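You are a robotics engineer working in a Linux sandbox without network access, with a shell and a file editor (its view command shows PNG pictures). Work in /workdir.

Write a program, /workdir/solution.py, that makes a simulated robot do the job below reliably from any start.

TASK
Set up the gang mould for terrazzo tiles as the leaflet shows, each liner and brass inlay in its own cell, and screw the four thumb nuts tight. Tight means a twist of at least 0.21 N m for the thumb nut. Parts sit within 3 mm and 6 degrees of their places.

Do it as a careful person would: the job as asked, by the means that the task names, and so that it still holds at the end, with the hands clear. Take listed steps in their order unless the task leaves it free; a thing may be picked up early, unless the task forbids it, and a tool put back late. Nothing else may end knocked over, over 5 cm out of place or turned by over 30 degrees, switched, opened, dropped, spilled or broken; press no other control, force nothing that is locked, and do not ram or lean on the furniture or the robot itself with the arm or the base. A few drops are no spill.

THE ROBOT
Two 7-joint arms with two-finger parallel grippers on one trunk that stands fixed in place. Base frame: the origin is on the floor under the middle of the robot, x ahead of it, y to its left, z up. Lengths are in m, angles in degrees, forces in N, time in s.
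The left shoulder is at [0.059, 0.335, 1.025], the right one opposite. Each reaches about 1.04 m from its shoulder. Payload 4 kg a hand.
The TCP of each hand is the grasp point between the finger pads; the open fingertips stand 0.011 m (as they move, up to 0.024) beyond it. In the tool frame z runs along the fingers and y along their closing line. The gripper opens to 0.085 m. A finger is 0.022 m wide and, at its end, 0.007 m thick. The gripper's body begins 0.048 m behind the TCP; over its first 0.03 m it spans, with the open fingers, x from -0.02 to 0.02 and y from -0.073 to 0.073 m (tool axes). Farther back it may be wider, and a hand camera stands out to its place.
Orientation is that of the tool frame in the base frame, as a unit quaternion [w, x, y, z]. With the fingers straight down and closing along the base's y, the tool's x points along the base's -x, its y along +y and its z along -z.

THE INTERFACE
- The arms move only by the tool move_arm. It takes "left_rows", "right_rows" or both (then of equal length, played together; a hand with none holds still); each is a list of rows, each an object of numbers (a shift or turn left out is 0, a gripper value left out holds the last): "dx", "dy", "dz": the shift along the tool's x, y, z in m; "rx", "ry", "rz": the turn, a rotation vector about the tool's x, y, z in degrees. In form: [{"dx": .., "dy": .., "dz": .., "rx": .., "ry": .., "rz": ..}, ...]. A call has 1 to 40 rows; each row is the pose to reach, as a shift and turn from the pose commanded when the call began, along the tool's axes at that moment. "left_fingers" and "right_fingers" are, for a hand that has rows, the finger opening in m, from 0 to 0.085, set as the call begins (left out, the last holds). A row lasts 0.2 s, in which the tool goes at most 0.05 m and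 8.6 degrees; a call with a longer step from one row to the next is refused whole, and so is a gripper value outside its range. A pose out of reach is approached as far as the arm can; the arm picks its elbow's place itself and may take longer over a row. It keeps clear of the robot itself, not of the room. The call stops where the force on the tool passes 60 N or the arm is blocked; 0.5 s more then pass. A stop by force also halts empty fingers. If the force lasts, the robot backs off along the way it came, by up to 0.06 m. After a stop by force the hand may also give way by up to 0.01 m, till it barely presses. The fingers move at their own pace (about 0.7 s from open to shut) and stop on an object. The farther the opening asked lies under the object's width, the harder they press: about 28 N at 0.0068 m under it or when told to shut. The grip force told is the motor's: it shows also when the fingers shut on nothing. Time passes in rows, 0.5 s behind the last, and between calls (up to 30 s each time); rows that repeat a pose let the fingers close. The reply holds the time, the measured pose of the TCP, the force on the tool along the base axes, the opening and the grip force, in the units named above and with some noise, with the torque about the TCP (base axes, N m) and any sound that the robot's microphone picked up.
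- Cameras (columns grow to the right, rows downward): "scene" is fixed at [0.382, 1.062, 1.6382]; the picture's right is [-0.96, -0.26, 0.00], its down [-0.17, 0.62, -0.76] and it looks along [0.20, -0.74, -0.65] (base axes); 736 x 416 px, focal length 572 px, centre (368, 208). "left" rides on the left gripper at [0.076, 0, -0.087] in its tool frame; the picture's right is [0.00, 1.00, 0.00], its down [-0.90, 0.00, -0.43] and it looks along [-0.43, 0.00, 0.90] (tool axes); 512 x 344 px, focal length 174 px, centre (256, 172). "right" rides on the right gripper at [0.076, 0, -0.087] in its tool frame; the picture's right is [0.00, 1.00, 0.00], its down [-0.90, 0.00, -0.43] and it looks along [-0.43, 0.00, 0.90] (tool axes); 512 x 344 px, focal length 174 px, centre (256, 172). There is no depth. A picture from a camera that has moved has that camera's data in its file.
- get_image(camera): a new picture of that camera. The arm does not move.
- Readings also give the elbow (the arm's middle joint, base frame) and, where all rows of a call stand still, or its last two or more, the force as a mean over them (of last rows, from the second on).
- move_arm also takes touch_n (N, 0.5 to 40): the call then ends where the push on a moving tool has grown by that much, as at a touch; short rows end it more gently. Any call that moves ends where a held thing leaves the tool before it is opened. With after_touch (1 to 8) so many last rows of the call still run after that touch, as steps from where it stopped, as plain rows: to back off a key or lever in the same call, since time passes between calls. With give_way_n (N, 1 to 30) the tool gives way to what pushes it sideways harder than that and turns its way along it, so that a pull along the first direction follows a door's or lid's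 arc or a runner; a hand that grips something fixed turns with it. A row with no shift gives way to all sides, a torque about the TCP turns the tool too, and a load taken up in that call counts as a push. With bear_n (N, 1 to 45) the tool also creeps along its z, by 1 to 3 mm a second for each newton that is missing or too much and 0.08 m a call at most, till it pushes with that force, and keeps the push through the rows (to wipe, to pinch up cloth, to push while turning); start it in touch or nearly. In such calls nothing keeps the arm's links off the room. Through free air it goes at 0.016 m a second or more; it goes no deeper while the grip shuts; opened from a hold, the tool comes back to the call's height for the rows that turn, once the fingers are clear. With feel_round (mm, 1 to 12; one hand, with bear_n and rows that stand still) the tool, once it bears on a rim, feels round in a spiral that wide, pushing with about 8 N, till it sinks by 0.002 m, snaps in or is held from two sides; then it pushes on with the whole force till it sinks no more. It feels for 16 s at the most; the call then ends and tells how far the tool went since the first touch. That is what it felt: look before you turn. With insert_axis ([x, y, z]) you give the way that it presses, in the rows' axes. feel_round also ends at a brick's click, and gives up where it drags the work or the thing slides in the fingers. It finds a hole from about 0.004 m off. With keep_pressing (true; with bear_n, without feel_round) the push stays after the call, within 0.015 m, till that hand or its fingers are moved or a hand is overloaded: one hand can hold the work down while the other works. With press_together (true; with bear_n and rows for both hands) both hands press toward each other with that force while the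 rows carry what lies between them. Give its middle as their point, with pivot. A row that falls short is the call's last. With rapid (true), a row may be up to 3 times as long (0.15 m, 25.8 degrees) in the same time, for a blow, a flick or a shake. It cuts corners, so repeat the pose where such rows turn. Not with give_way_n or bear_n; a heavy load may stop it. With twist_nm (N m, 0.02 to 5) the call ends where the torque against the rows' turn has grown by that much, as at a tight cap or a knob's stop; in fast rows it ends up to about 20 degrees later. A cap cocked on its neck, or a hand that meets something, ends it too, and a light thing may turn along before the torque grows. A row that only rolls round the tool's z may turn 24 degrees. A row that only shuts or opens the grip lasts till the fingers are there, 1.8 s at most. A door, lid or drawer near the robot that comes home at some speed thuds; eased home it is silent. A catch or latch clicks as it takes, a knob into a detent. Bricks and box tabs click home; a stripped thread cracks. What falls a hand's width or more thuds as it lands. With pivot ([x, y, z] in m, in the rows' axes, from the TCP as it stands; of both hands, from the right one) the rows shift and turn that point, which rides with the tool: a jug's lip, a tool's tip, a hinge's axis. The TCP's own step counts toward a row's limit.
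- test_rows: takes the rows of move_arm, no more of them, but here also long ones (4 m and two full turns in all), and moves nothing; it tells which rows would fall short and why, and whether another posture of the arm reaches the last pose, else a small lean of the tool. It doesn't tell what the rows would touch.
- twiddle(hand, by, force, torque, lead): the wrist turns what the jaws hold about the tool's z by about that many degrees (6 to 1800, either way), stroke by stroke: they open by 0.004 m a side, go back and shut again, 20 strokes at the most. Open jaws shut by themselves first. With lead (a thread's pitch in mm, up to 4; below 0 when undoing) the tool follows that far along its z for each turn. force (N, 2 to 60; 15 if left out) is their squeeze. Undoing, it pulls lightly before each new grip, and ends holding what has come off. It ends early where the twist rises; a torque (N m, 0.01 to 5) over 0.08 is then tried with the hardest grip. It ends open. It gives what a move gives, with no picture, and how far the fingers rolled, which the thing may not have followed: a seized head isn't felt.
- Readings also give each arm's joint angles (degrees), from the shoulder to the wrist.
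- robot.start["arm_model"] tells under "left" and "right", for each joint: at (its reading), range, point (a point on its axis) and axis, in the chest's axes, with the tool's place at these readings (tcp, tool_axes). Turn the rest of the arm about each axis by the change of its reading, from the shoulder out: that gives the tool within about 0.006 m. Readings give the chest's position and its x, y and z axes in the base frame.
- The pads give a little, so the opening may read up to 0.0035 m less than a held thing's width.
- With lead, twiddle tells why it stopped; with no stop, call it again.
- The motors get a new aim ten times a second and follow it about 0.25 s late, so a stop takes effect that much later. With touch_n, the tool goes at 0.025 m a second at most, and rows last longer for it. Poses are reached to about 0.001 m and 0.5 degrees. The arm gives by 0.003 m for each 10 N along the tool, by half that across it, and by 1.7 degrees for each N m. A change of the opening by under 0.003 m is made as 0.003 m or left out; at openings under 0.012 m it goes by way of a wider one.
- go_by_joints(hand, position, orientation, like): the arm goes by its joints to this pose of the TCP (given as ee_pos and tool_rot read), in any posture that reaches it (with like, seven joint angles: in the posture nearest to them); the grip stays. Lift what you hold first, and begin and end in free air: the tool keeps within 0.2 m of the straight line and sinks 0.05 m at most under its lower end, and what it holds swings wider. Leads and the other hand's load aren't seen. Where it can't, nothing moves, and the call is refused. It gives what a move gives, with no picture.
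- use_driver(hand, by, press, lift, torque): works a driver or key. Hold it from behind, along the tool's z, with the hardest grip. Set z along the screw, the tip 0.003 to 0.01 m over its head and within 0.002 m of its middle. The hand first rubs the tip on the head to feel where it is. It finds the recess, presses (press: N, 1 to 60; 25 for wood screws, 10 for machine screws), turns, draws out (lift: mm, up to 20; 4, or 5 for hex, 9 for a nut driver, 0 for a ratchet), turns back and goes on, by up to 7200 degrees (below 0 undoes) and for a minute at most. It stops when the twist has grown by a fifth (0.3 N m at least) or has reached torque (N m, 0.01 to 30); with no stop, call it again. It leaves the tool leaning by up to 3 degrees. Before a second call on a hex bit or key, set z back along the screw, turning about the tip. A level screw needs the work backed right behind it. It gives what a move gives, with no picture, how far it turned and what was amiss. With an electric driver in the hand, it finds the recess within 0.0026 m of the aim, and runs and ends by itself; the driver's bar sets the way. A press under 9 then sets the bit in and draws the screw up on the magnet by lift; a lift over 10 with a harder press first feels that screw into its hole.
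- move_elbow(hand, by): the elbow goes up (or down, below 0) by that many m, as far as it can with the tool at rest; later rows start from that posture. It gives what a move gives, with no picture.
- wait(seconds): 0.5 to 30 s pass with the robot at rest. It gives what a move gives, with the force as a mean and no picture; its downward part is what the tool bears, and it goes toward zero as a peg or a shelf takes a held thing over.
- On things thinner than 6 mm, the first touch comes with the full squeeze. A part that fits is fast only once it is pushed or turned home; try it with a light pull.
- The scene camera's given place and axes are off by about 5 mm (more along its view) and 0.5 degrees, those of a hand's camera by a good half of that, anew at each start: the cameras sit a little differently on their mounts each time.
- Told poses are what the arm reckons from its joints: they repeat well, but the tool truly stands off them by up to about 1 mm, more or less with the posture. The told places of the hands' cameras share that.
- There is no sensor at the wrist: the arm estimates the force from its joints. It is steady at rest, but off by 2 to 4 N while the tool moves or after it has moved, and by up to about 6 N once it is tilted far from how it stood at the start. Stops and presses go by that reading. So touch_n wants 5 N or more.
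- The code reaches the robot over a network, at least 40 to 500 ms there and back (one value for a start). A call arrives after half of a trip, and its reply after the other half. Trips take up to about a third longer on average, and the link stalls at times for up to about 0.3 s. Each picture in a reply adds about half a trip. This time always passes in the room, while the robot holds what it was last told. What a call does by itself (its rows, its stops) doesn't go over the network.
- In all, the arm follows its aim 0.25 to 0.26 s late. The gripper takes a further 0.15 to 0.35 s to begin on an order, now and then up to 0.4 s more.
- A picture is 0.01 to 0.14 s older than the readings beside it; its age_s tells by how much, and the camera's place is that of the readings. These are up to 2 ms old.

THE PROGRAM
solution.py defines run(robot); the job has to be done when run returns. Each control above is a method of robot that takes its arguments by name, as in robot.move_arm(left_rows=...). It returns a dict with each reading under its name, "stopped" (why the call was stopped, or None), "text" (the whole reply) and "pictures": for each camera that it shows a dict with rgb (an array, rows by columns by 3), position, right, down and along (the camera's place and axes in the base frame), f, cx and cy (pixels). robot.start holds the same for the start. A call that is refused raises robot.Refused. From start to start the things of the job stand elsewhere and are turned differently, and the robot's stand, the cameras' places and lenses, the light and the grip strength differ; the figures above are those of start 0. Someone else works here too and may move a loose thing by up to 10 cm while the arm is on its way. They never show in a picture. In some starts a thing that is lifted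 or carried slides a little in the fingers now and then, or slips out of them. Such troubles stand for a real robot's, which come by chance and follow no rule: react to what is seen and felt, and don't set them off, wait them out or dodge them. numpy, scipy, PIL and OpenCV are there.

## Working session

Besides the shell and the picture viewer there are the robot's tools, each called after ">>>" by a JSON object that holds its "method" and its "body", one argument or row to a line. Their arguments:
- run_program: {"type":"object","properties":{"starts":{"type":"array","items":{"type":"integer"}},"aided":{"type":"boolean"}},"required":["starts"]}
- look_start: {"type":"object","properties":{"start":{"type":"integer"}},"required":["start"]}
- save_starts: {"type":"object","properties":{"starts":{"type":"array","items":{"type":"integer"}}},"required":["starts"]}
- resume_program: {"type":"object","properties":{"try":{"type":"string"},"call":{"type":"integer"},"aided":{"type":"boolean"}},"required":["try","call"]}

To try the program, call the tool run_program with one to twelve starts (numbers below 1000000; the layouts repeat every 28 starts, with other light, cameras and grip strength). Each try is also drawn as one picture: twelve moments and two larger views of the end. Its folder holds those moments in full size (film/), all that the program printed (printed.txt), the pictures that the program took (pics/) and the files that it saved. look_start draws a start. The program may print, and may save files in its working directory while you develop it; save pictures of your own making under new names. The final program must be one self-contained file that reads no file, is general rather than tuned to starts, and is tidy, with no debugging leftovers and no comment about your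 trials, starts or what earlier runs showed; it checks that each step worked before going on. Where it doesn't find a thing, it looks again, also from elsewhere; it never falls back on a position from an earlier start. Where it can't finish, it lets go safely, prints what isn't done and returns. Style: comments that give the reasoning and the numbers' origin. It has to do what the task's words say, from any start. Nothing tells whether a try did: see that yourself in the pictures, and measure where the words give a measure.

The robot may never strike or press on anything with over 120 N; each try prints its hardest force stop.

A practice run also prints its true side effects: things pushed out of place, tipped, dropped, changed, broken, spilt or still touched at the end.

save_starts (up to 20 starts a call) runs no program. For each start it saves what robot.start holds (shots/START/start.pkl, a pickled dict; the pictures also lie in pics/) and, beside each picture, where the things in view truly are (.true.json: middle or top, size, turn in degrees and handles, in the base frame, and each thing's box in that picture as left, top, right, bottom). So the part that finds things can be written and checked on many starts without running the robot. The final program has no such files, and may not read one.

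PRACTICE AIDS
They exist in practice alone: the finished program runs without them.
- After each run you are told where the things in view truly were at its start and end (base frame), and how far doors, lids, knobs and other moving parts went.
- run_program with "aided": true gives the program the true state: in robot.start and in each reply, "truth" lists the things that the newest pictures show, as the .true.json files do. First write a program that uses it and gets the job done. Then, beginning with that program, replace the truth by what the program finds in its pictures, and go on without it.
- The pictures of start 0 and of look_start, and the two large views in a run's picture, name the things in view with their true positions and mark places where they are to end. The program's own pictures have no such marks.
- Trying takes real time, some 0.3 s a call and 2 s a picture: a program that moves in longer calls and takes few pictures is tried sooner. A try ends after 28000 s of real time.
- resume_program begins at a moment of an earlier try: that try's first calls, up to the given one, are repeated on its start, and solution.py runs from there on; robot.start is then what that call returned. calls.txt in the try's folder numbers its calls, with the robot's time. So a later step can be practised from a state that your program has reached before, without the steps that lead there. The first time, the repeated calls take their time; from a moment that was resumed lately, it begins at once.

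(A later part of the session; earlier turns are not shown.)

```bash
cd /workdir && ls && wc -l src/*.py && cat src/60_bench.py src/70_job.py
```

```text
brief.sh
dev
found.pkl
found_0.pkl
found_1.pkl
found_11.pkl
found_13.pkl
found_14.pkl
found_19.pkl
found_2.pkl
found_22.pkl
found_24.pkl
found_3.pkl
found_7.pkl
found_8.pkl
geo.py
m0.pkl
m0l.pkl
mk.sh
mont.py
o1.txt
o2.txt
off.py
pad.pkl
pics
runs
shots
solution.py
src
start0
t1.py
t10.py
t11.py
t12.py
t13.py
t14.py
t15.py
t16.py
t17.py
t18.py
t19.py
t2.py
t20.py
t21.py
t22.py
t23.py
t24.py
t25.py
t26.py
t27.py
t28.py
t29.py
t3.py
t30.py
t31.py
t32.py
t33.py
t34.py
t35.py
t36.py
t4.py
t5.py
t6.py
t7.py
t8.py
t9.py
truth.py
v
  198 src/10_geometry.py
  136 src/20_models.py
   88 src/25_kinds.py
  277 src/30_vision.py
  218 src/35_find.py
  194 src/40_arms.py
  245 src/50_plan.py
   62 src/55_seats.py
  141 src/60_bench.py
  414 src/70_job.py
 1973 total


# ---------------------------------------------------------------------------
# What lies on the bench
# ---------------------------------------------------------------------------

# Kinds of one colour and size are looked for together, and the large ones first.
LARGE = [[BASE], [SIDES], [STRAPS], *([kind] for kind in LINERS.values()), [DIVIDERS]]
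SMALL = [list(INLAYS.values()), [NUTS]]


class Trouble(Exception):
    """A step did not go as it should."""


@functools.cache
def mould_with(seats):
    """The base and the parts in these seats as one body."""
    shape = Shape().join(BASE.shape, np.eye(4))
    for seat in seats:
        shape.join(seat.kind.shape, seat.local)
    return Kind("mould", shape, BASE.colour, 1, 360)


class Bench:
    """The things that have been found, and the leaflet's seats."""

    def __init__(self):
        self.things, self.steps = [], leaflet()
        self.seats = [seat for step in self.steps for seat in step]

    def all_of(self, *kinds):
        return [thing for thing in self.things if thing.kind in kinds]

    def missing(self, kinds):
        return [kind for kind in kinds for _ in range(kind.count - len(self.all_of(kind)))]

    def loose(self, *kinds):
        return [thing for thing in self.all_of(*kinds) if all(seat.thing is not thing for seat in self.seats)]

    @property
    def parts(self):
        return [thing for thing in self.things if thing.kind.colour != "wood"]

    @property
    def base(self):
        return self.all_of(BASE)[0]

    def place_of(self, seat):
        return (seat.on.thing if seat.on else self.base).pose @ seat.local

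    def room(self, without=None):
        return Room([thing for thing in self.things if thing is not without])

    def around(self, pose, *without, reach=0.1):
        """The parts that may hide one at this pose from a camera."""
        return [(thing.kind.shape, thing.pose) for thing in self.parts if thing not in without
                and np.linalg.norm(thing.middle - pose[:3, 3]) < reach + thing.kind.size[0] / 2]

    def find(self, kinds, views):
        """Look in the pictures for the parts of these kinds that are not yet known."""
        missing, finds = self.missing(kinds), []
        if missing:
            room = self.room() if self.all_of(TRAY) else None   # of no use without the boards
            taken = [(thing.kind, thing.pose) for thing in self.parts]
            for guess in guesses(missing[0], views, BENCH, len(missing) + 4, taken):
                finds += [(*identify(kind, guess, views, self.around(guess), room), kind)
                          for kind in dict.fromkeys(missing)]
        for score, pose, kind in sorted(finds, key=lambda find: -find[0]):
            twice = (Room(self.parts).gaps(apply(pose, kind.body) + 2 * MM * Z) < 0).mean() > 0.15
            if score > FOUND and self.missing([kind]) and not twice:
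                self.things.append(Thing(kind, pose))
                note("found", kind.name, score, pose)

    def find_boards(self, views):
        """Each board is looked for under what it carries at the start."""
        for board, kinds in ((RACK, [STRAPS, SIDES]), (LINER_TRAY, LINERS.values()), (TRAY, [DIVIDERS])):
            load = np.array([thing.middle for thing in self.all_of(*kinds)])
            if len(load) and self.missing([board]):
                self.things.append(Thing(board, find_board(board, load, views)))
                self.things += [Thing(CRADLE, thing.pose) for thing in self.all_of(*kinds) if board is TRAY]

    def find_all(self, views):
        """Find all loose parts anew; returns the kinds of which some are missing."""
        kinds = list(itertools.chain(*LARGE, *SMALL))
        if any(seat.thing for seat in self.seats):
            self.refit_mould(views)
        for thing in self.loose(*kinds[any(seat.thing for seat in self.seats):]):
            self.things.remove(thing)
        for group in LARGE:
            self.find(group, views)
        self.find_boards(views)
        for group in SMALL:
            self.find(group, views)
        return self.missing(kinds)

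    def confirm(self, thing, view):
        """Take a close look at a loose part; False if it is, or lies, other than was thought."""
        kind, was = thing.kind, thing.pose
        others, room = self.around(was, thing), self.room(thing)
        score, pose = follow_up(kind, was, view, others, room)
        finds = [(score, pose, kind)]
        finds += [(*identify(rival, was, [view], others, room), rival)
                  for rival in kind.rivals if self.loose(rival) or self.missing([rival])]
        note("confirm", kind.name, *[find[0] for find in finds], inv(was) @ best(finds)[1])
        score, thing.pose, seen = best(finds)
        if score < FOUND:
            raise Trouble(f"the {kind.name} is not where it was")
        for other in self.loose(seen) if seen is not kind else ():
            other.kind = kind
        thing.kind = seen
        return seen is kind and max(apart(was, thing.pose) / np.array([4 * MM, 6])) < 1

    def move_mould(self, pose):
        """Give the base a new pose; what has been built on it goes along."""
        change = pose @ inv(self.base.pose)
        for thing in [self.base] + [seat.thing for seat in self.seats if seat.thing]:
            thing.pose = change @ thing.pose

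    def refit_mould(self, views):
        """Fit the base with the sides and straps on it, which have hardly any play."""
        seats = tuple(seat for seat in self.seats if seat.thing and seat.kind in (SIDES, STRAPS))
        mould, was = mould_with(seats), self.base.pose
        others = self.around(was, self.base, *[seat.thing for seat in seats], reach=0.2)
        views = best_views(mould, was, views, 3)
        starts = [was, *sweep(mould, [was], lattice(X, Y), views, others)]
        fits = [fit_shape(mould.shape, start, views, spread(3, 3, 0.1, 0.03, 0.03, 2), others, (3, 2, 1.5))
                for start in starts]
        support, fit = best(zip((fits[0].support * HABIT, fits[1].support), fits))
        note("mould", fits[0].support, fits[1].support, round(fit.length), inv(was) @ fit.pose)
        if support < 0.22:
            raise Trouble("the mould is not where it was")
        self.move_mould(flat(*fit.pose[:2, 3], TABLE, yaw_of(fit.pose)))

    def seated(self, seat, view, play):
        """Fit the part in a seat within the given play; gives its merit and its offset."""
        thing, others = seat.thing, self.around(seat.thing.pose, seat.thing)
        fit = fit_shape(thing.kind.shape, thing.pose, [view], play, others, (3, 2, 1.5))
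        score = merit(thing.kind, fit, [view], others)
        note("seated", seat.name, score, fit.support, round(fit.length), inv(thing.pose) @ fit.pose)
        return score, inv(thing.pose) @ fit.pose


# ---------------------------------------------------------------------------
# The job
# ---------------------------------------------------------------------------

SAFE = TABLE + 0.074   # nothing on the bench is as high: the mould with its nuts comes to 68 mm
# Lines along the bench from which to look: distance ahead and twist of the hand. Each further
# one looks from another side, behind what hid a part before.
SCANS = [(0.67, 90), (0.61, 0), (0.69, 170)]


def note(*words):
    pass


def check(stopped):
    if stopped:
        raise Trouble(stopped)


def aloft(tool, load=(), level=SAFE):
    """A tool pose, raised till the hand and its load (points in its frame) clear everything."""
    points = np.r_[hand_points(0), hand_points(85), np.reshape(load, (-1, 3))]
    return raised(tool, max(level - apply(tool, points)[:, 2].min(), 0.0))


class Hold:
    """A part in a hand. `grip` is the tool's pose in the part's frame."""

    def __init__(self, arm, thing, grip, width):
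        self.arm, self.thing, self.grip, self.width = arm, thing, grip, width
        self.origin = thing.pose
        self.sure = tilt_of(thing.pose) < 1   # taken off a known level, and not pushed about since

    @property
    def load(self):
        return apply(inv(self.grip), self.thing.kind.corners)

    @property
    def lost(self):
        return self.arm.opening < self.width - 4 * MM   # the pads give by 3.5 mm at most

    def refit(self, view):
        """See how the part sits now: it can slide along the pads and turn about their closing line."""
        kind, pose = self.thing.kind, view.tool @ inv(self.grip)
        pads = apply(self.grip, Z * (tip_ahead(self.width) - 5 * MM))
        axes = flat(*pads, np.arctan2(self.grip[1, 1], self.grip[0, 1]) / DEG - 90)
        loose = spread(2, 0.3, 1.5, 0.3, 2, 0.4)
        turned = [pose @ axes @ turn(Y, angle) @ inv(axes) for angle in range(-18, 19, 3)]
        offsets = lattice(view.tool[:3, 0], view.tool[:3, 2], (12, 12))
        starts = [(pose, spread(2, 0.3, 0.15, 0.3, 0.15, 0.4))] * bool(self.sure) + [(pose, loose)]
        starts += [(start, loose) for start in sweep(kind, turned, offsets, [view], ())[:2]]
        fits = [fit_shape(kind.shape, start, [view], play, (), (4, 3, 2, 1.5), axes) for start, play in starts]
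        scores = [merit(kind, fit, [view], ()) for fit in fits]
        scores[0] *= HABIT
        score, fit = best(zip(scores, fits))
        note("held", *scores, inv(pose @ axes) @ fit.pose @ axes)
        if score < FOUND / 2:
            raise Trouble(f"the {kind.name} is not seen in the fingers")
        self.sure &= fit is fits[0]
        self.thing.pose, self.grip = fit.pose, inv(fit.pose) @ view.tool


class Job:
    def __init__(self, robot):
        self.robot, self.readings = robot, dict(robot.start)
        self.arms = {hand: Arm(robot, hand, self.readings) for hand in HANDS}
        self.bench, self.hold, self.tight = Bench(), None, []

    # -- Getting about ------------------------------------------------------

    def travel(self, arm, goal, fingers=None):
        """Up, across and down to the goal; the way down ends at a touch."""
        load = self.hold.load if self.hold and self.hold.arm is arm else ()
        start, end = (within_reach(arm.hand, aloft(tool, load)) for tool in (arm.aim, goal))
        across = [aloft(pose, load, SAFE - 0.003) for pose in path(arm.hand, start, end)]
        if apart(arm.aim, start)[0] > 3 * MM:
            check(arm.play(path(arm.hand, arm.aim, start, 0.02)))
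        # The elbow drifts sideways over many moves, and the wrist's joints with it.
        askew = np.abs(arm.joints - posture(arm.hand, arm.aim)[1]).max() > 25
        if not len(load) and (askew or not passable(arm.hand, [start] + across)):
            check(arm.move(raised(start, 0.05)))
            arm.swing(raised(end, 0.05))
            across = path(arm.hand, arm.aim, end)
        check(arm.play(across + [end], fingers))
        if apart(end, goal)[0] > MM:
            check(arm.move(goal, pace=0.005, touch_n=12))

    def park(self, arm):
        """Out of the other arm's way and clear of the bench."""
        place = tool_pose((0.5, 0.52 * SIGN[arm.hand], 0.95), 150 * SIGN[arm.hand])
        if apart(arm.aim, place)[0] > 0.02:
            self.travel(arm, place)

    def use(self, hand):
        self.park(self.arms[HANDS[hand == "left"]])
        return self.arms[hand]

    # -- Looking ------------------------------------------------------------

    def scan(self, hand, ahead, twist):
        """One hand looks along its half of the bench, in pictures that overlap by half."""
        arm, views = self.use(hand), []
        for y in np.arange(0.6, -0.01, -0.12):
            tool = tool_pose((ahead, y * SIGN[hand], 0.873), twist * SIGN[hand])
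            self.travel(arm, within_reach(hand, tool), OPEN)
            views.append(arm.look())
        if arm.lens.wood is None:
            arm.lens.learn_wood(views[1:])
            fit_mount(views)
        return views

    def survey(self):
        views = []
        for ahead, twist in SCANS:
            views += [view for hand in HANDS for view in self.scan(hand, ahead, twist)]
            missing = self.bench.find_all(views)
            if not missing:
                return
            note("missing", *[kind.name for kind in missing])
        if BASE in missing:
            raise Trouble("the base is not to be found")

    # -- The base -----------------------------------------------------------

    def slide_base(self):
        """Both hands take the two near studs and slide the base to where they reach all of it."""
        base = self.bench.base
        goal = working_place(base.pose, self.bench.room(base))
        note("slide", base.pose, goal)
        if max(apart(base.pose, goal) / np.array([4 * MM, 2])) < 1:
            return
        studs = np.array([(x, y, STUD_TOP - 16) for x, y in STUDS]) * MM
        near = studs[np.argsort(apply(base.pose, studs)[:, 0])[:2]]
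        near = near[np.argsort(-apply(base.pose, near)[:, 1])]
        grips = {}
        for hand, stud in zip(HANDS, near):
            # Cameras and wrists outward, so that the hands have room side by side.
            twist = 90 * SIGN[hand] + wrap(yaw_of(base.pose) - 90, 180)
            options = [inv(base.pose) @ tool_pose(apply(base.pose, stud), twist, lean * Y)
                       @ shift(z=-tip_ahead(0.0)) for lean in range(0, -26, -5)]
            able = np.isfinite(strain(hand, base.pose @ options, 0.04) + strain(hand, goal @ options, 0.04))
            grips[hand] = options[able.argmax() if able.any() else -1]
        for hand in HANDS[::-1]:   # the right hand is in the middle already
            arm = self.arms[hand]
            self.travel(arm, aloft(base.pose @ grips[hand]), 0.03)
            self.bench.refit_mould([arm.look()])
            check(arm.move(base.pose @ grips[hand], pace=0.005, touch_n=10))
        self.together(grips, [base.pose], 0.0)
        if min(arm.opening for arm in self.arms.values()) < 3 * MM:
            raise Trouble("a hand has missed its stud")
        step = to_step(inv(base.pose) @ goal)
        count = int(apart(base.pose, goal)[0] / 0.003 + apart(base.pose, goal)[1]) + 1
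        self.together(grips, [base.pose @ from_step(step * min(i / count, 1)) for i in range(1, count + 3)])
        self.bench.move_mould(goal)
        self.together(grips, [goal], 0.03)
        for arm in self.arms.values():
            check(arm.move(within_reach(arm.hand, aloft(arm.aim)), pace=0.02))
        self.bench.refit_mould([self.arms["left"].look()])

    def together(self, grips, poses, fingers=None):
        """Move both hands with the base through its poses."""
        options = {hand + "_rows": arm.rows([pose @ grips[hand] for pose in poses])
                   for hand, arm in self.arms.items()}
        if fingers is not None:
            options.update({hand + "_fingers": fingers for hand in HANDS})
        stopped = self.arms["left"].note(self.robot.move_arm(**options))
        for hand, arm in self.arms.items():
            arm.resync(None if stopped else poses[-1] @ grips[hand])
        check(stopped)

    # -- Picking and placing ------------------------------------------------

    def take(self, thing, carry, insist):
        """Grip a part as planned; False if a close look at it calls for a new plan first."""
        arm, kind = self.use(carry.hand), thing.kind

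        def above():
            tool, way = thing.pose @ carry.grip, way_in(thing.pose)
            return within_reach(arm.hand, shift(*way / way[2] * (aloft(tool)[2, 3] - tool[2, 3])) @ tool)

        self.travel(arm, above(), OPEN)
        was = thing.pose
        if not self.bench.confirm(thing, arm.look()):
            if not insist or thing.kind is not kind:
                return False
            thing.pose = min(alike(kind, thing.pose), key=lambda pose: apart(was, pose)[1])
        tool = thing.pose @ carry.grip
        check(arm.move(above(), fingers=carry.width + 2 * carry.take_play))
        check(arm.move(shift(*way_in(thing.pose) * 0.025) @ tool, tool, pace=0.005, touch_n=10))
        # Closing centres the part between the pads and squares it to them.
        miss = to_step(inv(tool) @ arm.pose) * (1, 0, 1, 0, 1, 0)
        arm.play([arm.aim], 0.0, free=False)
        state(arm, "gripped %.1f" % (carry.width * 1000))
        if not -0.004 < arm.opening - carry.width < 0.002:
            raise Trouble("the fingers did not close on the " + kind.name)
        self.hold = Hold(arm, thing, carry.grip @ from_step(miss), carry.width)
        check(arm.move(shift(*way_in(thing.pose) * 0.012) @ arm.aim, pace=0.004))
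        return True

    def line_up(self, targets, height):
        """Bring the held part above the best of the targets, and see how it sits in the fingers.

        Returns the target, the fingers' play there and the last picture.
        """
        hold, arm = self.hold, self.hold.arm
        for _ in range(3):
            landing = plan_landing(arm.hand, aloft(arm.aim, hold.load), hold.grip, hold.width,
                                   targets, height, self.bench.room(hold.thing))
            if not landing:
                raise Trouble(f"the {hold.thing.kind.name} can't be set in as it is held")
            goal = raised(landing[0], height) @ hold.grip
            if apart(arm.aim, goal)[0] > 0.02:
                self.travel(arm, goal)
            else:
                check(arm.move(raised(goal, 0.005), goal, pace=0.005, touch_n=12))
            view = arm.look()
            if hold.lost:
                raise Trouble(f"the {hold.thing.kind.name} has slipped out")
            hold.refit(view)
            if max(apart(goal, raised(landing[0], height) @ hold.grip) / np.array([3 * MM, 2])) < 1:
                break
        return (*landing, view)

    def release(self, play):
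        arm, width, self.hold = self.hold.arm, self.hold.width, None
        arm.play([arm.aim], width + 2 * min(play, 0.004), free=False)
        check(arm.move(within_reach(arm.hand, aloft(arm.aim)), pace=0.015))

    def set_down(self, spots):
        hold, arm = self.hold, self.hold.arm
        spot, play, _ = self.line_up(spots, 0.025)
        tool = spot @ hold.grip
        check(arm.move(raised(tool, 0.025), raised(tool, 0.006), pace=0.004, touch_n=8))
        arm.move(raised(tool, -0.003), pace=0.001, touch_n=6)
        state(arm, "set down %.1f" % ((arm.pose[2, 3] - tool[2, 3]) * 1000))
        hold.thing.pose = spot
        self.release(play)

    def fetch(self, seat):
        """Take the best-placed part for a seat, by way of a free spot where one grip won't do."""
        bench = self.bench
        for turn_number in range(8):
            targets = alike(seat.kind, raised(bench.place_of(seat), seat.rest))
            plans = [(*plan_carry(thing, targets, seat.entry + 0.005, bench.room(thing), bench.base.pose), thing)
                     for thing in bench.loose(seat.kind)]
            carry, direct, cost, thing = min(plans, key=lambda plan: plan[2], default=[None] * 4)
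            if not carry:
                break
            note("plan", seat.name, carry.hand, direct, cost, twist_and_lean(carry.grip)[1][1], carry.width * 1000, carry.take_play * 1000, carry.leave_play * 1000)
            if self.take(thing, carry, turn_number % 3 == 2):
                if direct:
                    return
                self.set_down([carry.target])
        raise Trouble("no way was found to bring the " + seat.name)

    def insert(self, seat, tool):
        """Lower the held part into its seat; True if it went all the way."""
        arm = self.hold.arm

        def depth():
            return arm.pose[2, 3] - tool[2, 3]

        home = seat.rest + min(3 * MM, seat.entry / 3)
        if arm.move(raised(tool, seat.entry + 0.006), raised(tool, seat.entry + 0.003), pace=0.003, touch_n=8):
            return False
        arm.move(raised(tool, seat.entry - 0.005), pace=0.001, touch_n=6)
        state(arm, "entry %.1f" % (depth() * 1000))
        if depth() > max(seat.entry - 0.003, home):   # on the rim: feel for the hole
            arm.play([arm.aim] * 3, bear_n=8, feel_round=3, insert_axis=(-arm.aim[2, :3]).tolist())
            state(arm, "felt %.1f %s" % (depth() * 1000, (arm.pose[:2, 3] - tool[:2, 3]).round(4) * 1000))
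            tool = shift(*(arm.pose[:2, 3] - tool[:2, 3])) @ tool
        for push in (7, 14):   # a part that binds on the way gets a firmer push
            if depth() > (home if push > 7 else seat.rest) and not self.hold.lost:
                arm.move(raised(tool, -0.003), pace=0.002, touch_n=push)
                state(arm, "bottom %.1f" % (depth() * 1000))
        return depth() < home and not self.hold.lost

    def fill(self, seat):
        bench, height = self.bench, max(seat.entry + 0.008, 0.022)
        self.fetch(seat)
        hold, arm = self.hold, self.hold.arm
        for _ in range(4):
            place = raised(bench.place_of(seat), seat.rest)
            target, play, view = self.line_up(alike(seat.kind, place), height - seat.rest)
            turned = inv(place) @ target
            bench.refit_mould([view])
            if seat.on:   # a liner has a little play, mostly in turning about its pin
                offset = bench.seated(seat.on, view, spread(0.5, 0.2, 0.1, 0.03, 0.03, 0.5))[1]
                seat.on.thing.pose = levelled(seat.on.thing.pose @ offset)
            tool = bench.place_of(seat) @ turned @ hold.grip
            if self.insert(seat, tool):
                break
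            check(arm.move(raised(arm.aim, tool[2, 3] + height - arm.aim[2, 3]), pace=0.004))
            hold.sure = False
        else:
            raise Trouble(f"the {seat.name} does not go in")
        seat.thing = hold.thing
        seat.thing.pose = raised(bench.place_of(seat) @ turned, seat.rest * (seat.kind is NUTS))
        self.release(play)
        view = arm.look()
        bench.refit_mould([view])
        score, offset = bench.seated(seat, view, spread(1, 1, 1, 1, 1, 2))

    # -- The nuts -----------------------------------------------------------

    def tighten(self, seat):
        """Run a nut down stroke by stroke, each a turn of the whole hand about the stud."""
        bench, width = self.bench, 30 * MM
        plan = plan_strokes(bench.place_of(seat), bench.room(seat.thing))
        if not plan:
            raise Trouble(f"no hand can turn {seat.name}")
        arm, grip, stroke = self.use(plan[0]), *plan[1:]
        note("strokes", arm.hand, stroke, *twist_and_lean(grip)[1], twist_and_lean(bench.place_of(seat) @ grip)[0])
        self.travel(arm, within_reach(arm.hand, aloft(bench.place_of(seat) @ grip)), width + 0.012)
        bench.refit_mould([arm.look()])
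        place, stops = bench.place_of(seat), 0

        def arc(first, last, sink=0.0):
            count = int(abs(last - first) / 7.5) + 1
            return [raised(place @ turn(Z, -first - share * (last - first)) @ grip, sink * (0.5 - share))
                    for share in np.arange(1, count + 1) / count]

        def centre():
            """The arm yields to the nut along the closing line, which tells where the stud is."""
            closing = arm.aim[:3, 1]
            return shift(*closing * (closing @ (arm.pose[:3, 3] - arm.aim[:3, 3])))

        check(arm.move(aloft(place @ grip), raised(place @ grip, 0.5 * MM), pace=0.004, touch_n=10))
        total = 0
        for number in range(3000 // stroke + 6):
            arm.play([arm.aim], 0.0, free=False)
            if not -0.004 < arm.opening - width < 0.002:
                raise Trouble(f"the fingers did not close on {seat.name}")
            c1 = centre(); w1 = arm.opening
            place = c1 @ place
            stopped = arm.play(arc(0, stroke, MM), free=False, twist_nm=0.35)
            angle = -wrap(yaw_of(inv(place) @ arm.aim @ inv(grip)))
            c2 = centre()
            place = c2 @ place
            total += angle
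            state(arm, "stroke %d %.0f c %.1f %.1f w %.1f" % (number, total, (c1[:3, 3] @ (place @ grip)[:3, 1]) * 1000, (c2[:3, 3] @ arm.aim[:3, 1]) * 1000, w1 * 1000))
            stops = stops + 1 if stopped else 0
            arm.play([arm.aim], width + 0.012, free=False)
            if stops >= 3:
                break
            check(arm.play(arc(angle, 0, -MM)))
        check(arm.move(within_reach(arm.hand, aloft(arm.aim)), pace=0.015))
        view = arm.look()
        bench.refit_mould([view])
        seat.thing.pose = bench.place_of(seat) @ turn(Z, -angle)
        bench.seated(seat, view, spread(0.3, 0.3, 3, 0.3, 0.3, 10))
        if stops < 3:
            raise Trouble(f"{seat.name} does not get tight")
        self.tight.append(seat)

    # -- The whole ----------------------------------------------------------

    def free_hands(self):
        """Set aside what is held, and lift both hands clear."""
        if self.hold and not self.hold.lost:
            hold, bench = self.hold, self.bench
            hold.sure = False
            try:
                check(hold.arm.move(within_reach(hold.arm.hand, aloft(hold.arm.aim, hold.load)), pace=0.01))
                self.set_down(free_spots(hold.thing.kind, bench.room(hold.thing), bench.base.pose) + [hold.origin])
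            except Trouble as trouble:
                print("While setting a part aside:", trouble)
        if self.hold and not self.hold.lost:   # back where it came from, by feel
            tool = self.hold.origin @ self.hold.grip
            self.travel(self.hold.arm, within_reach(self.hold.arm.hand, aloft(tool, self.hold.load)))
            self.hold.arm.move(raised(tool, -0.01), pace=0.003, touch_n=7)
        self.hold = None
        for arm in self.arms.values():
            if apart(arm.aim, aloft(arm.aim))[0] > 3 * MM:
                arm.play([arm.aim], arm.opening + 0.008, free=False)
                arm.move(within_reach(arm.hand, aloft(arm.aim)), pace=0.01)

    def persist(self, action, *arguments):
        """Do a step; after any trouble, look at the whole bench again and begin the step anew."""
        for attempt in range(6):
            try:
                if attempt:
                    self.free_hands()
                    self.survey()
                return action(*arguments)
            except Trouble as trouble:
                last = trouble
                print(f"{self.readings['time_s']:.0f} s:", trouble)
        raise last

    def begin(self):
        for hand, arm in self.arms.items():
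            arm.swing(tool_pose((0.55, 0.55 * SIGN[hand], 0.95), 90 * SIGN[hand]))
        self.survey()

    def work(self):
        if not self.bench.things:
            self.persist(self.begin)
            self.persist(self.slide_base)
            dump(self, "base")
        for i, seat in enumerate(self.bench.seats):
            if not seat.thing:
                self.persist(self.fill, seat)
                dump(self, i)
            if seat.kind is NUTS and seat not in self.tight:
                self.persist(self.tighten, seat)
                dump(self, f"t{i}")

    def finish(self):
        self.free_hands()
        for arm in self.arms.values():
            self.park(arm)
```

```bash
cd /workdir && cat src/00* src/10_geometry.py src/20_models.py src/25_kinds.py 2>/dev/null
```

```text
import functools
import itertools

import cv2
import numpy as np
from scipy.spatial import ConvexHull
from scipy.spatial.transform import Rotation

MM = 0.001
DEG = np.pi / 180
X, Y, Z = np.eye(3)


# ---------------------------------------------------------------------------
# Poses (4 x 4 matrices)
# ---------------------------------------------------------------------------

def shift(x=0.0, y=0.0, z=0.0):
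    pose = np.eye(4)
    pose[:3, 3] = x, y, z
    return pose


def turn(axis, degrees):
    pose = np.eye(4)
    pose[:3, :3] = Rotation.from_rotvec(np.asarray(axis, float) * degrees * DEG).as_matrix()
    return pose


def flat(x, y, z, yaw):
    return shift(x, y, z) @ turn(Z, yaw)


def inv(pose):
    out = np.eye(4)
    out[:3, :3] = pose[:3, :3].T
    out[:3, 3] = -pose[:3, :3].T @ pose[:3, 3]
    return out


def apply(pose, points):
    return np.asarray(points, float) @ pose[:3, :3].T + pose[:3, 3]


def from_step(step):
    """The pose for a step: a shift in m and a rotation vector in radians."""
    pose = shift(*step[:3])
    pose[:3, :3] = Rotation.from_rotvec(step[3:]).as_matrix()
    return pose


def to_step(pose):
    return np.r_[pose[:3, 3], Rotation.from_matrix(pose[:3, :3]).as_rotvec()]


def apart(a, b):
    """Distance in m and angle in degrees between two poses."""
    step = to_step(inv(a) @ b)
    return np.linalg.norm(step[:3]), np.linalg.norm(step[3:]) / DEG


def yaw_of(pose):
    return np.arctan2(pose[1, 0] - pose[0, 1], pose[0, 0] + pose[1, 1]) / DEG


def tilt_of(pose):
    return np.arccos(np.clip(pose[2, 2], -1, 1)) / DEG


def levelled(pose):
    return flat(*pose[:3, 3], yaw_of(pose))


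def raised(pose, height):
    return shift(z=height) @ pose


def wrap(degrees, period=360.0):
    return (degrees + period / 2) % period - period / 2


def unit(v):
    return v / np.maximum(np.linalg.norm(v, axis=-1, keepdims=True), 1e-12)


# ---------------------------------------------------------------------------
# Shapes: convex solids (what blocks a view or a finger) and edges (what a
# picture shows)
# ---------------------------------------------------------------------------

class Solid:
    """The convex hull of some points."""

    def __init__(self, corners):
        self.corners = np.asarray(corners, float)
        planes = ConvexHull(self.corners).equations
        planes = planes[np.unique(planes.round(6) + 0.0, axis=0, return_index=True)[1]]
        self.normals, self.offsets = planes[:, :3], planes[:, 3]
        self.middle = (self.corners.min(0) + self.corners.max(0)) / 2
        self.radius = np.linalg.norm(self.corners - self.middle, axis=1).max()

    def gap(self, points):
        """How far the points are outside (below zero: inside)."""
        return (points @ self.normals.T + self.offsets).max(-1)

    def hides(self, eye, points, grow):
        """Which sight lines from the eye to the points pass through the solid."""
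        start = self.normals @ eye + self.offsets - grow
        slope = (points - eye) @ self.normals.T
        at = -start / np.where(np.abs(slope) < 1e-12, 1e-12, slope)
        enters = np.where(slope < 0, at, 0.0).max(1)
        leaves = np.where(slope >= 0, at, 1.0).min(1)
        return enters < np.minimum(leaves, 1.0)


def wire(solid, spacing):
    """Points along a solid's edges and diagonals."""
    ends = solid.corners[ConvexHull(solid.corners).simplices]
    shares = np.linspace(0, 1, int(2 * solid.radius / spacing) + 2)[:, None, None, None]
    points = (ends * shares + np.roll(ends, 1, 1) * (1 - shares)).reshape(-1, 3)
    points = np.r_[solid.corners, points]
    return points[np.unique((points / spacing).round(), axis=0, return_index=True)[1]]


def rectangle(length, width, x=0.0, y=0.0):
    return np.array([(-1, -1), (1, -1), (1, 1), (-1, 1)]) * (length / 2, width / 2) + (x, y)


def polygon(radius, corners=24, x=0.0, y=0.0, first=0.0):
    a = first * DEG + np.arange(corners) * 2 * np.pi / corners
    return radius * np.c_[np.cos(a), np.sin(a)] + (x, y)


def prism(outline, low, high):
    return [(x, y, z) for x, y in outline for z in (low, high)]


class Shape:
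    """A part's model. It is described in mm and kept in m."""

    SPACING = 1.5  # mm between edge samples: about two pixels from close by

    def __init__(self):
        self.solids, self.middles, self.radii = [], np.zeros((0, 3)), np.zeros(0)
        # per sample: point, direction, the normals of the two faces that meet
        # there, the length that it stands for, and 1 if it shows only as a contour
        self.samples = np.zeros((0, 14))
        self.vague = []   # the solids that show edges which the model leaves out

    def edge(self, a, b, face_a, face_b, contour=False):
        a, b = np.asarray(a, float), np.asarray(b, float)
        length = np.linalg.norm(b - a)
        count = max(1, int(round(length / self.SPACING)))
        points = a + np.outer((np.arange(count) + 0.5) / count, b - a)
        rest = np.r_[unit(b - a), face_a, face_b, length / count * MM, contour]
        self.samples = np.r_[self.samples, np.c_[points * MM, np.tile(rest, (count, 1))]]

    def rim(self, outline, z, face=Z, inward=False):
        """The edge where walls along an anticlockwise outline meet a level face."""
        for a, b in zip(outline, np.roll(outline, -1, 0)):
            wall = unit(np.array([b[1] - a[1], a[0] - b[0], 0.0]))
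            self.edge((*a, z), (*b, z), face, -wall if inward else wall)
        return self

    def walls(self, outline, low, high, smooth=False):
        """The upright edges of a prism; those of a round one show only as its contour."""
        sides = np.roll(outline, -1, 0) - outline
        normals = unit(np.c_[sides[:, 1], -sides[:, 0], np.zeros(len(sides))])
        for i, corner in enumerate(outline):
            self.edge((*corner, low), (*corner, high), normals[i - 1], normals[i], smooth)
        return self

    def solid(self, outline, low, high):
        return self.lump(prism(outline, low, high))

    def lump(self, corners):
        """A convex solid of which only the room that it takes matters."""
        solid = Solid(np.asarray(corners, float) * MM)
        self.solids.append(solid)
        self.middles, self.radii = np.r_[self.middles, [solid.middle]], np.r_[self.radii, solid.radius]
        return self

    def block(self, outline, low, high, smooth=False):
        self.rim(outline, high).rim(outline, low, -Z).walls(outline, low, high, smooth)
        return self.solid(outline, low, high)

    def hole(self, diameter, x, y, z):
        return self.rim(polygon(diameter / 2, 16, x, y), z, inward=True)

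    def join(self, other, pose):
        """Add another shape's edges and solids at a pose."""
        samples = other.samples.copy()
        samples[:, :12] = (samples[:, :12].reshape(-1, 4, 3) @ pose[:3, :3].T).reshape(-1, 12)
        samples[:, :3] += pose[:3, 3]
        self.samples = np.r_[self.samples, samples]
        for solid in other.solids:
            self.lump(apply(pose, solid.corners) / MM)
        return self


# ---------------------------------------------------------------------------
# The hand
# ---------------------------------------------------------------------------

CAMERA = shift(0.076, 0.0, -0.087) @ turn(Y, -25.45) @ turn(Z, 90)   # in the tool frame
PAD = (22, 37.5)   # mm: width and length of a finger's pad


def tip_ahead(opening):
    """How far the fingertips stand beyond the TCP: they swing on 57.5 mm links."""
    sideways = 0.037 - (0.0854 - opening) / 2
    return 0.011 + np.sqrt(0.0575 ** 2 - sideways ** 2) - 0.044


@functools.cache
def hand_at(opening):
    """The gripper and its camera in the tool frame, at an opening in whole mm."""
    tip, half = tip_ahead(opening * MM) / MM, opening / 2
    hand = Shape().lump(prism(rectangle(40, 76), -80, -52))
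    for s in (-1, 1):
        hand.lump(prism(rectangle(22, 7, 0, s * (half + 3.5)), tip - PAD[1], tip))
        back = [(x, y, tip - z) for x in (-11, 11) for y, z in ((3, 13), (7.5, 13))]
        back += [(x, y, tip - z) for x in (-14, 14) for y, z in ((3, 38), (21, 34), (32, 50), (3, 52))]
        link = [(x, y, tip - z) for x in (-19.5, 19.5) for y, z in ((1, 44), (32, 48))]
        link += [(x, y - half, z) for x in (-19.5, 19.5)
                 for y, z in ((7, -78), (max(68, half + 32), -85))]
        for corners in (back, link):
            hand.lump([(x, s * (half + y), z) for x, y, z in corners])
    hand.in_view = list(hand.solids)
    hand.lump(prism(polygon(39, 12), -300, -82))
    return hand.lump(prism(rectangle(72, 46, 70, 0), -130, -76))


def hand_shape(opening):
    return hand_at(int(round(opening / MM)))


def pad_edges(opening):
    """The edges of the two pads that the hand's camera sees, as measured in its pictures."""
    pads, tip, half = Shape(), tip_ahead(opening) / MM, opening / 2 / MM
    for s in (-1, 1):
        for a, b in (((11, 2, -3.1), (11, 6.5, -3.1)), ((11, 2, -37.5), (11, 6.5, -37.5)),
                     ((11, 7.2, -3), (11, 7.2, -36)), ((11, 1.8, -4), (11, 1.8, -35)),
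                     ((8, 0.7, 0.55), (-8, 0.7, 0.55)), ((-11.3, 0.7, -5), (-11.3, 0.7, -34))):
            pads.edge(*[(x, s * (half + y), tip + z) for x, y, z in (a, b)], X, X)
    return pads.samples


# ---------------------------------------------------------------------------
# The parts. Sizes (mm) are measured in close pictures; every part's frame lies
# in the middle of its foot, with z up.
# ---------------------------------------------------------------------------

PLATE, SIDE, STRAP, LINER, BOSS, INLAY, NUT = 11, 28, 8, 9, 15, 19, 14   # heights
STUD_TOP, PIN_TOP = 55, 36.5
TOP = PLATE + SIDE + STRAP   # where the nuts bear
STUDS = [(x, y) for y in (-50, 50) for x in (-87, 87)]
PITCH = 58              # from cell to cell
PIN_Y, BOSS_Y = 24, -8
BAR = (256, 30.2)       # outline of the sides and the straps
HOLE = 8.5              # diameter of all holes
HUB = 4                 # a nut's teeth begin this far above its foot
CELLS = {"red": -1.5, "blue": -0.5, "green": 0.5, "yellow": 1.5}   # leaflet, pins away
FORMS = {"red": "round", "blue": "square", "yellow": "hexagon"}
BOSSES = {"red": 28.1, "blue": 24.6, "yellow": 26.7}   # widths across the flats


def form(name, width, y=0.0):
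    """The outline of a boss or an inlay, by its width across the flats."""
    corners, first = {"round": (24, 0), "square": (4, 45), "hexagon": (6, 30)}[name]
    return polygon(width / 2 / np.cos(np.pi / corners), corners, 0, y, first)


def base_shape():
    shape = Shape().block(rectangle(279.4, 149.4), 0, PLATE)
    for x, y in STUDS:
        shape.block(polygon(3.7, 12, x, y), PLATE, STUD_TOP, smooth=True)
    for cell in CELLS.values():
        shape.block(polygon(4, 12, cell * PITCH, PIN_Y), PLATE, PIN_TOP, smooth=True)
    return shape


def side_shape():
    """The slots face +y."""
    corners, face, floor = rectangle(*BAR), BAR[1] / 2, 9.5
    slots = [(slot * PITCH + x, y) for slot in (2, 1, 0, -1, -2)
             for x, y in ((4.3, face), (4.3, floor), (-4.3, floor), (-4.3, face))]
    outline = np.r_[corners[:3], slots, corners[3:]]
    shape = Shape().rim(outline, SIDE).rim(outline, 0, -Z).walls(outline, 0, SIDE)
    shape.solid(rectangle(BAR[0], face + floor, 0, (floor - face) / 2), 0, SIDE)
    for low, high in ((-128, -120.3), (-111.7, -62.3), (-53.7, -4.3)):
        for s in (-1, 1):
            shape.solid(rectangle(high - low, BAR[1], s * (low + high) / 2), 0, SIDE)
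    for x, _ in STUDS[:2]:
        shape.hole(HOLE, x, 0, SIDE)
    return shape


def strap_shape():
    shape = Shape().block(rectangle(*BAR), 0, STRAP)
    for x, _ in STUDS[:2]:
        shape.hole(HOLE, x, 0, STRAP)
    return shape


def liner_shape(colour):
    shape = Shape().block(rectangle(48.2, 68.2), 0, LINER).hole(HOLE, 0, PIN_Y, LINER)
    if colour in FORMS:
        return shape.block(form(FORMS[colour], BOSSES[colour], BOSS_Y), LINER, BOSS, colour == "red")
    # Green has rounded ribs instead, whose edges seem to shift with the light.
    shape.vague = shape.solid(rectangle(44, 44, 0, -9), LINER, 11).solids[-1:]
    return shape


def inlay_shape(name):
    outer = {"round": 33.3, "square": 30.4, "hexagon": 32.3}[name]
    shape = Shape().block(form(name, outer), 0, INLAY, name == "round")
    return shape.rim(form(name, outer - 4), INLAY, inward=True)


def divider_shape():
    shape = Shape().block(rectangle(78.8, 7.7), 0, 27).block(rectangle(32.5, 7.7), 27, 41)
    # No edge shows where tab and body are flush, nor at the foot, which stands in a cradle.
    x, _, z = shape.samples[:, :3].T / MM
    shape.samples = shape.samples[~((abs(x) < 16.3) & (abs(z - 27) < 0.1) | (abs(x) < 32) & (z < 0.1))]
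    return shape


def nut_shape():
    """A star of twelve teeth on a low hub."""
    teeth, gaps = polygon(15.4, 12), polygon(13.1, 12, first=15)
    star = np.stack([teeth, gaps], 1).reshape(-1, 2)
    shape = Shape().rim(star, NUT).rim(star, HUB, -Z).hole(HOLE, 0, 0, NUT)
    return shape.solid(polygon(13.5, 12), HUB, NUT).solid(polygon(7, 8), 0, HUB)


class Kind:
    """A sort of part: its model, colour and count, and the turn that leaves it looking the same."""

    def __init__(self, name, shape, colour, count, period):
        self.name, self.shape, self.colour, self.count, self.period = name, shape, colour, count, period
        self.corners = np.concatenate([solid.corners for solid in shape.solids])
        # Points scattered through the body: each must show the part's colour.
        scatter = np.random.default_rng(0).uniform(self.corners.min(0), self.corners.max(0), (900, 3))
        inside = np.min([solid.gap(scatter) for solid in shape.solids], 0) < -1.0 * MM
        self.body = scatter[inside][:40]
        self.size = np.ptp(self.corners, axis=0)
        self.middle = self.size * (0, 0, 0.5)
        self.skin = np.concatenate([wire(solid, self.size.max() / 14) for solid in shape.solids])
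        self.rivals = [self]   # the kinds that only a close look tells from this one


BASE = Kind("base", base_shape(), "grey", 1, 360)
SIDES = Kind("slotted side", side_shape(), "white", 2, 360)
STRAPS = Kind("strap", strap_shape(), "grey", 2, 180)
DIVIDERS = Kind("divider", divider_shape(), "grey", 5, 180)
NUTS = Kind("thumb nut", nut_shape(), "dark", 4, 30)
LINERS = {colour: Kind(colour + " liner", liner_shape(colour), colour, 1, 360) for colour in CELLS}
INLAYS = {colour: Kind(name + " inlay", inlay_shape(name), "brass", 1,
                       {"round": 0, "square": 90, "hexagon": 60}[name])
          for colour, name in FORMS.items()}
for inlay in INLAYS.values():
    inlay.rivals = list(INLAYS.values())

# The boards on which the parts are laid out (taken to reach into the bench, so that a depth
# in them counts from their top). The rack has two battens; each divider stands in a cradle.
TRAY = Kind("board", Shape().solid(rectangle(280, 240), -20, 9), "wood", 1, 180)
LINER_TRAY = Kind("liner board", Shape().solid(rectangle(100, 310), -20, 9), "wood", 1, 180)
RACK = Kind("rack", Shape().solid(rectangle(280, 240), -20, 9).solid(rectangle(11, 228, -52), 9, 17)
            .solid(rectangle(11, 228, 52), 9, 17), "wood", 1, 180)
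CRADLE = Kind("cradle", Shape().solid(rectangle(60, 4, 0, 6.5), 0, 8).solid(rectangle(60, 4, 0, -6.5), 0, 8),
              "wood", 5, 180)

TABLE, FRONT = 0.740, 0.502          # the bench's top and its near edge
BOARD = TABLE + 9 * MM               # the top of the boards


class Thing:
    def __init__(self, kind, pose):
        self.kind, self.pose = kind, pose

    @property
    def middle(self):
        return apply(self.pose, self.kind.middle)


class Room:
    """Everything that a hand could run into."""

    # Behind the parts stand the leaflet, which leans back, and a cloth: hands keep out.
    BACK = Shape().lump([(x + lean, y, z) for x in (915, 1400) for y in (-900, 900)
                         for lean, z in ((0, 785), (100, 1100))])

    def __init__(self, things):
        placed = [(thing.kind.shape, thing.pose) for thing in things] + [(self.BACK, np.eye(4))]
        self.planes, boxes = [], []
        for shape, pose in placed:
            for solid in shape.solids:
                self.planes.append(np.c_[solid.normals, solid.offsets] @ inv(pose))
                corners = apply(pose, solid.corners)
                boxes.append((corners.min(0) - 0.01, corners.max(0) + 0.01))
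        self.lows, self.highs = np.swapaxes(boxes, 0, 1)

    def gaps(self, points):
        """How far each point is from the nearest thing, up to 10 mm."""
        shape, points = points.shape[:-1], points.reshape(-1, 3)
        gaps = np.minimum(points[:, 2] - TABLE, 0.01)
        for i in np.flatnonzero(((self.lows < points.max(0)) & (self.highs > points.min(0))).all(1)):
            near = np.flatnonzero(((points > self.lows[i]) & (points < self.highs[i])).all(1))
            planes = self.planes[i]
            gaps[near] = np.minimum(gaps[near], (points[near] @ planes[:, :3].T + planes[:, 3]).max(1))
        return gaps.reshape(shape)

    def bears(self, kind, pose):
        """Whether a part can rest in this pose: sunk into nothing, and borne on all sides."""
        points = apply(pose, kind.skin)
        gaps = self.gaps(points)
        feet = (points[gaps < 3 * MM, :2] / MM).astype(np.float32)
        if gaps.min() < -4 * MM or not len(feet):
            return False
        middle = apply(pose, kind.middle)[:2] / MM
        return cv2.pointPolygonTest(cv2.convexHull(feet), middle.tolist(), True) > -4
```

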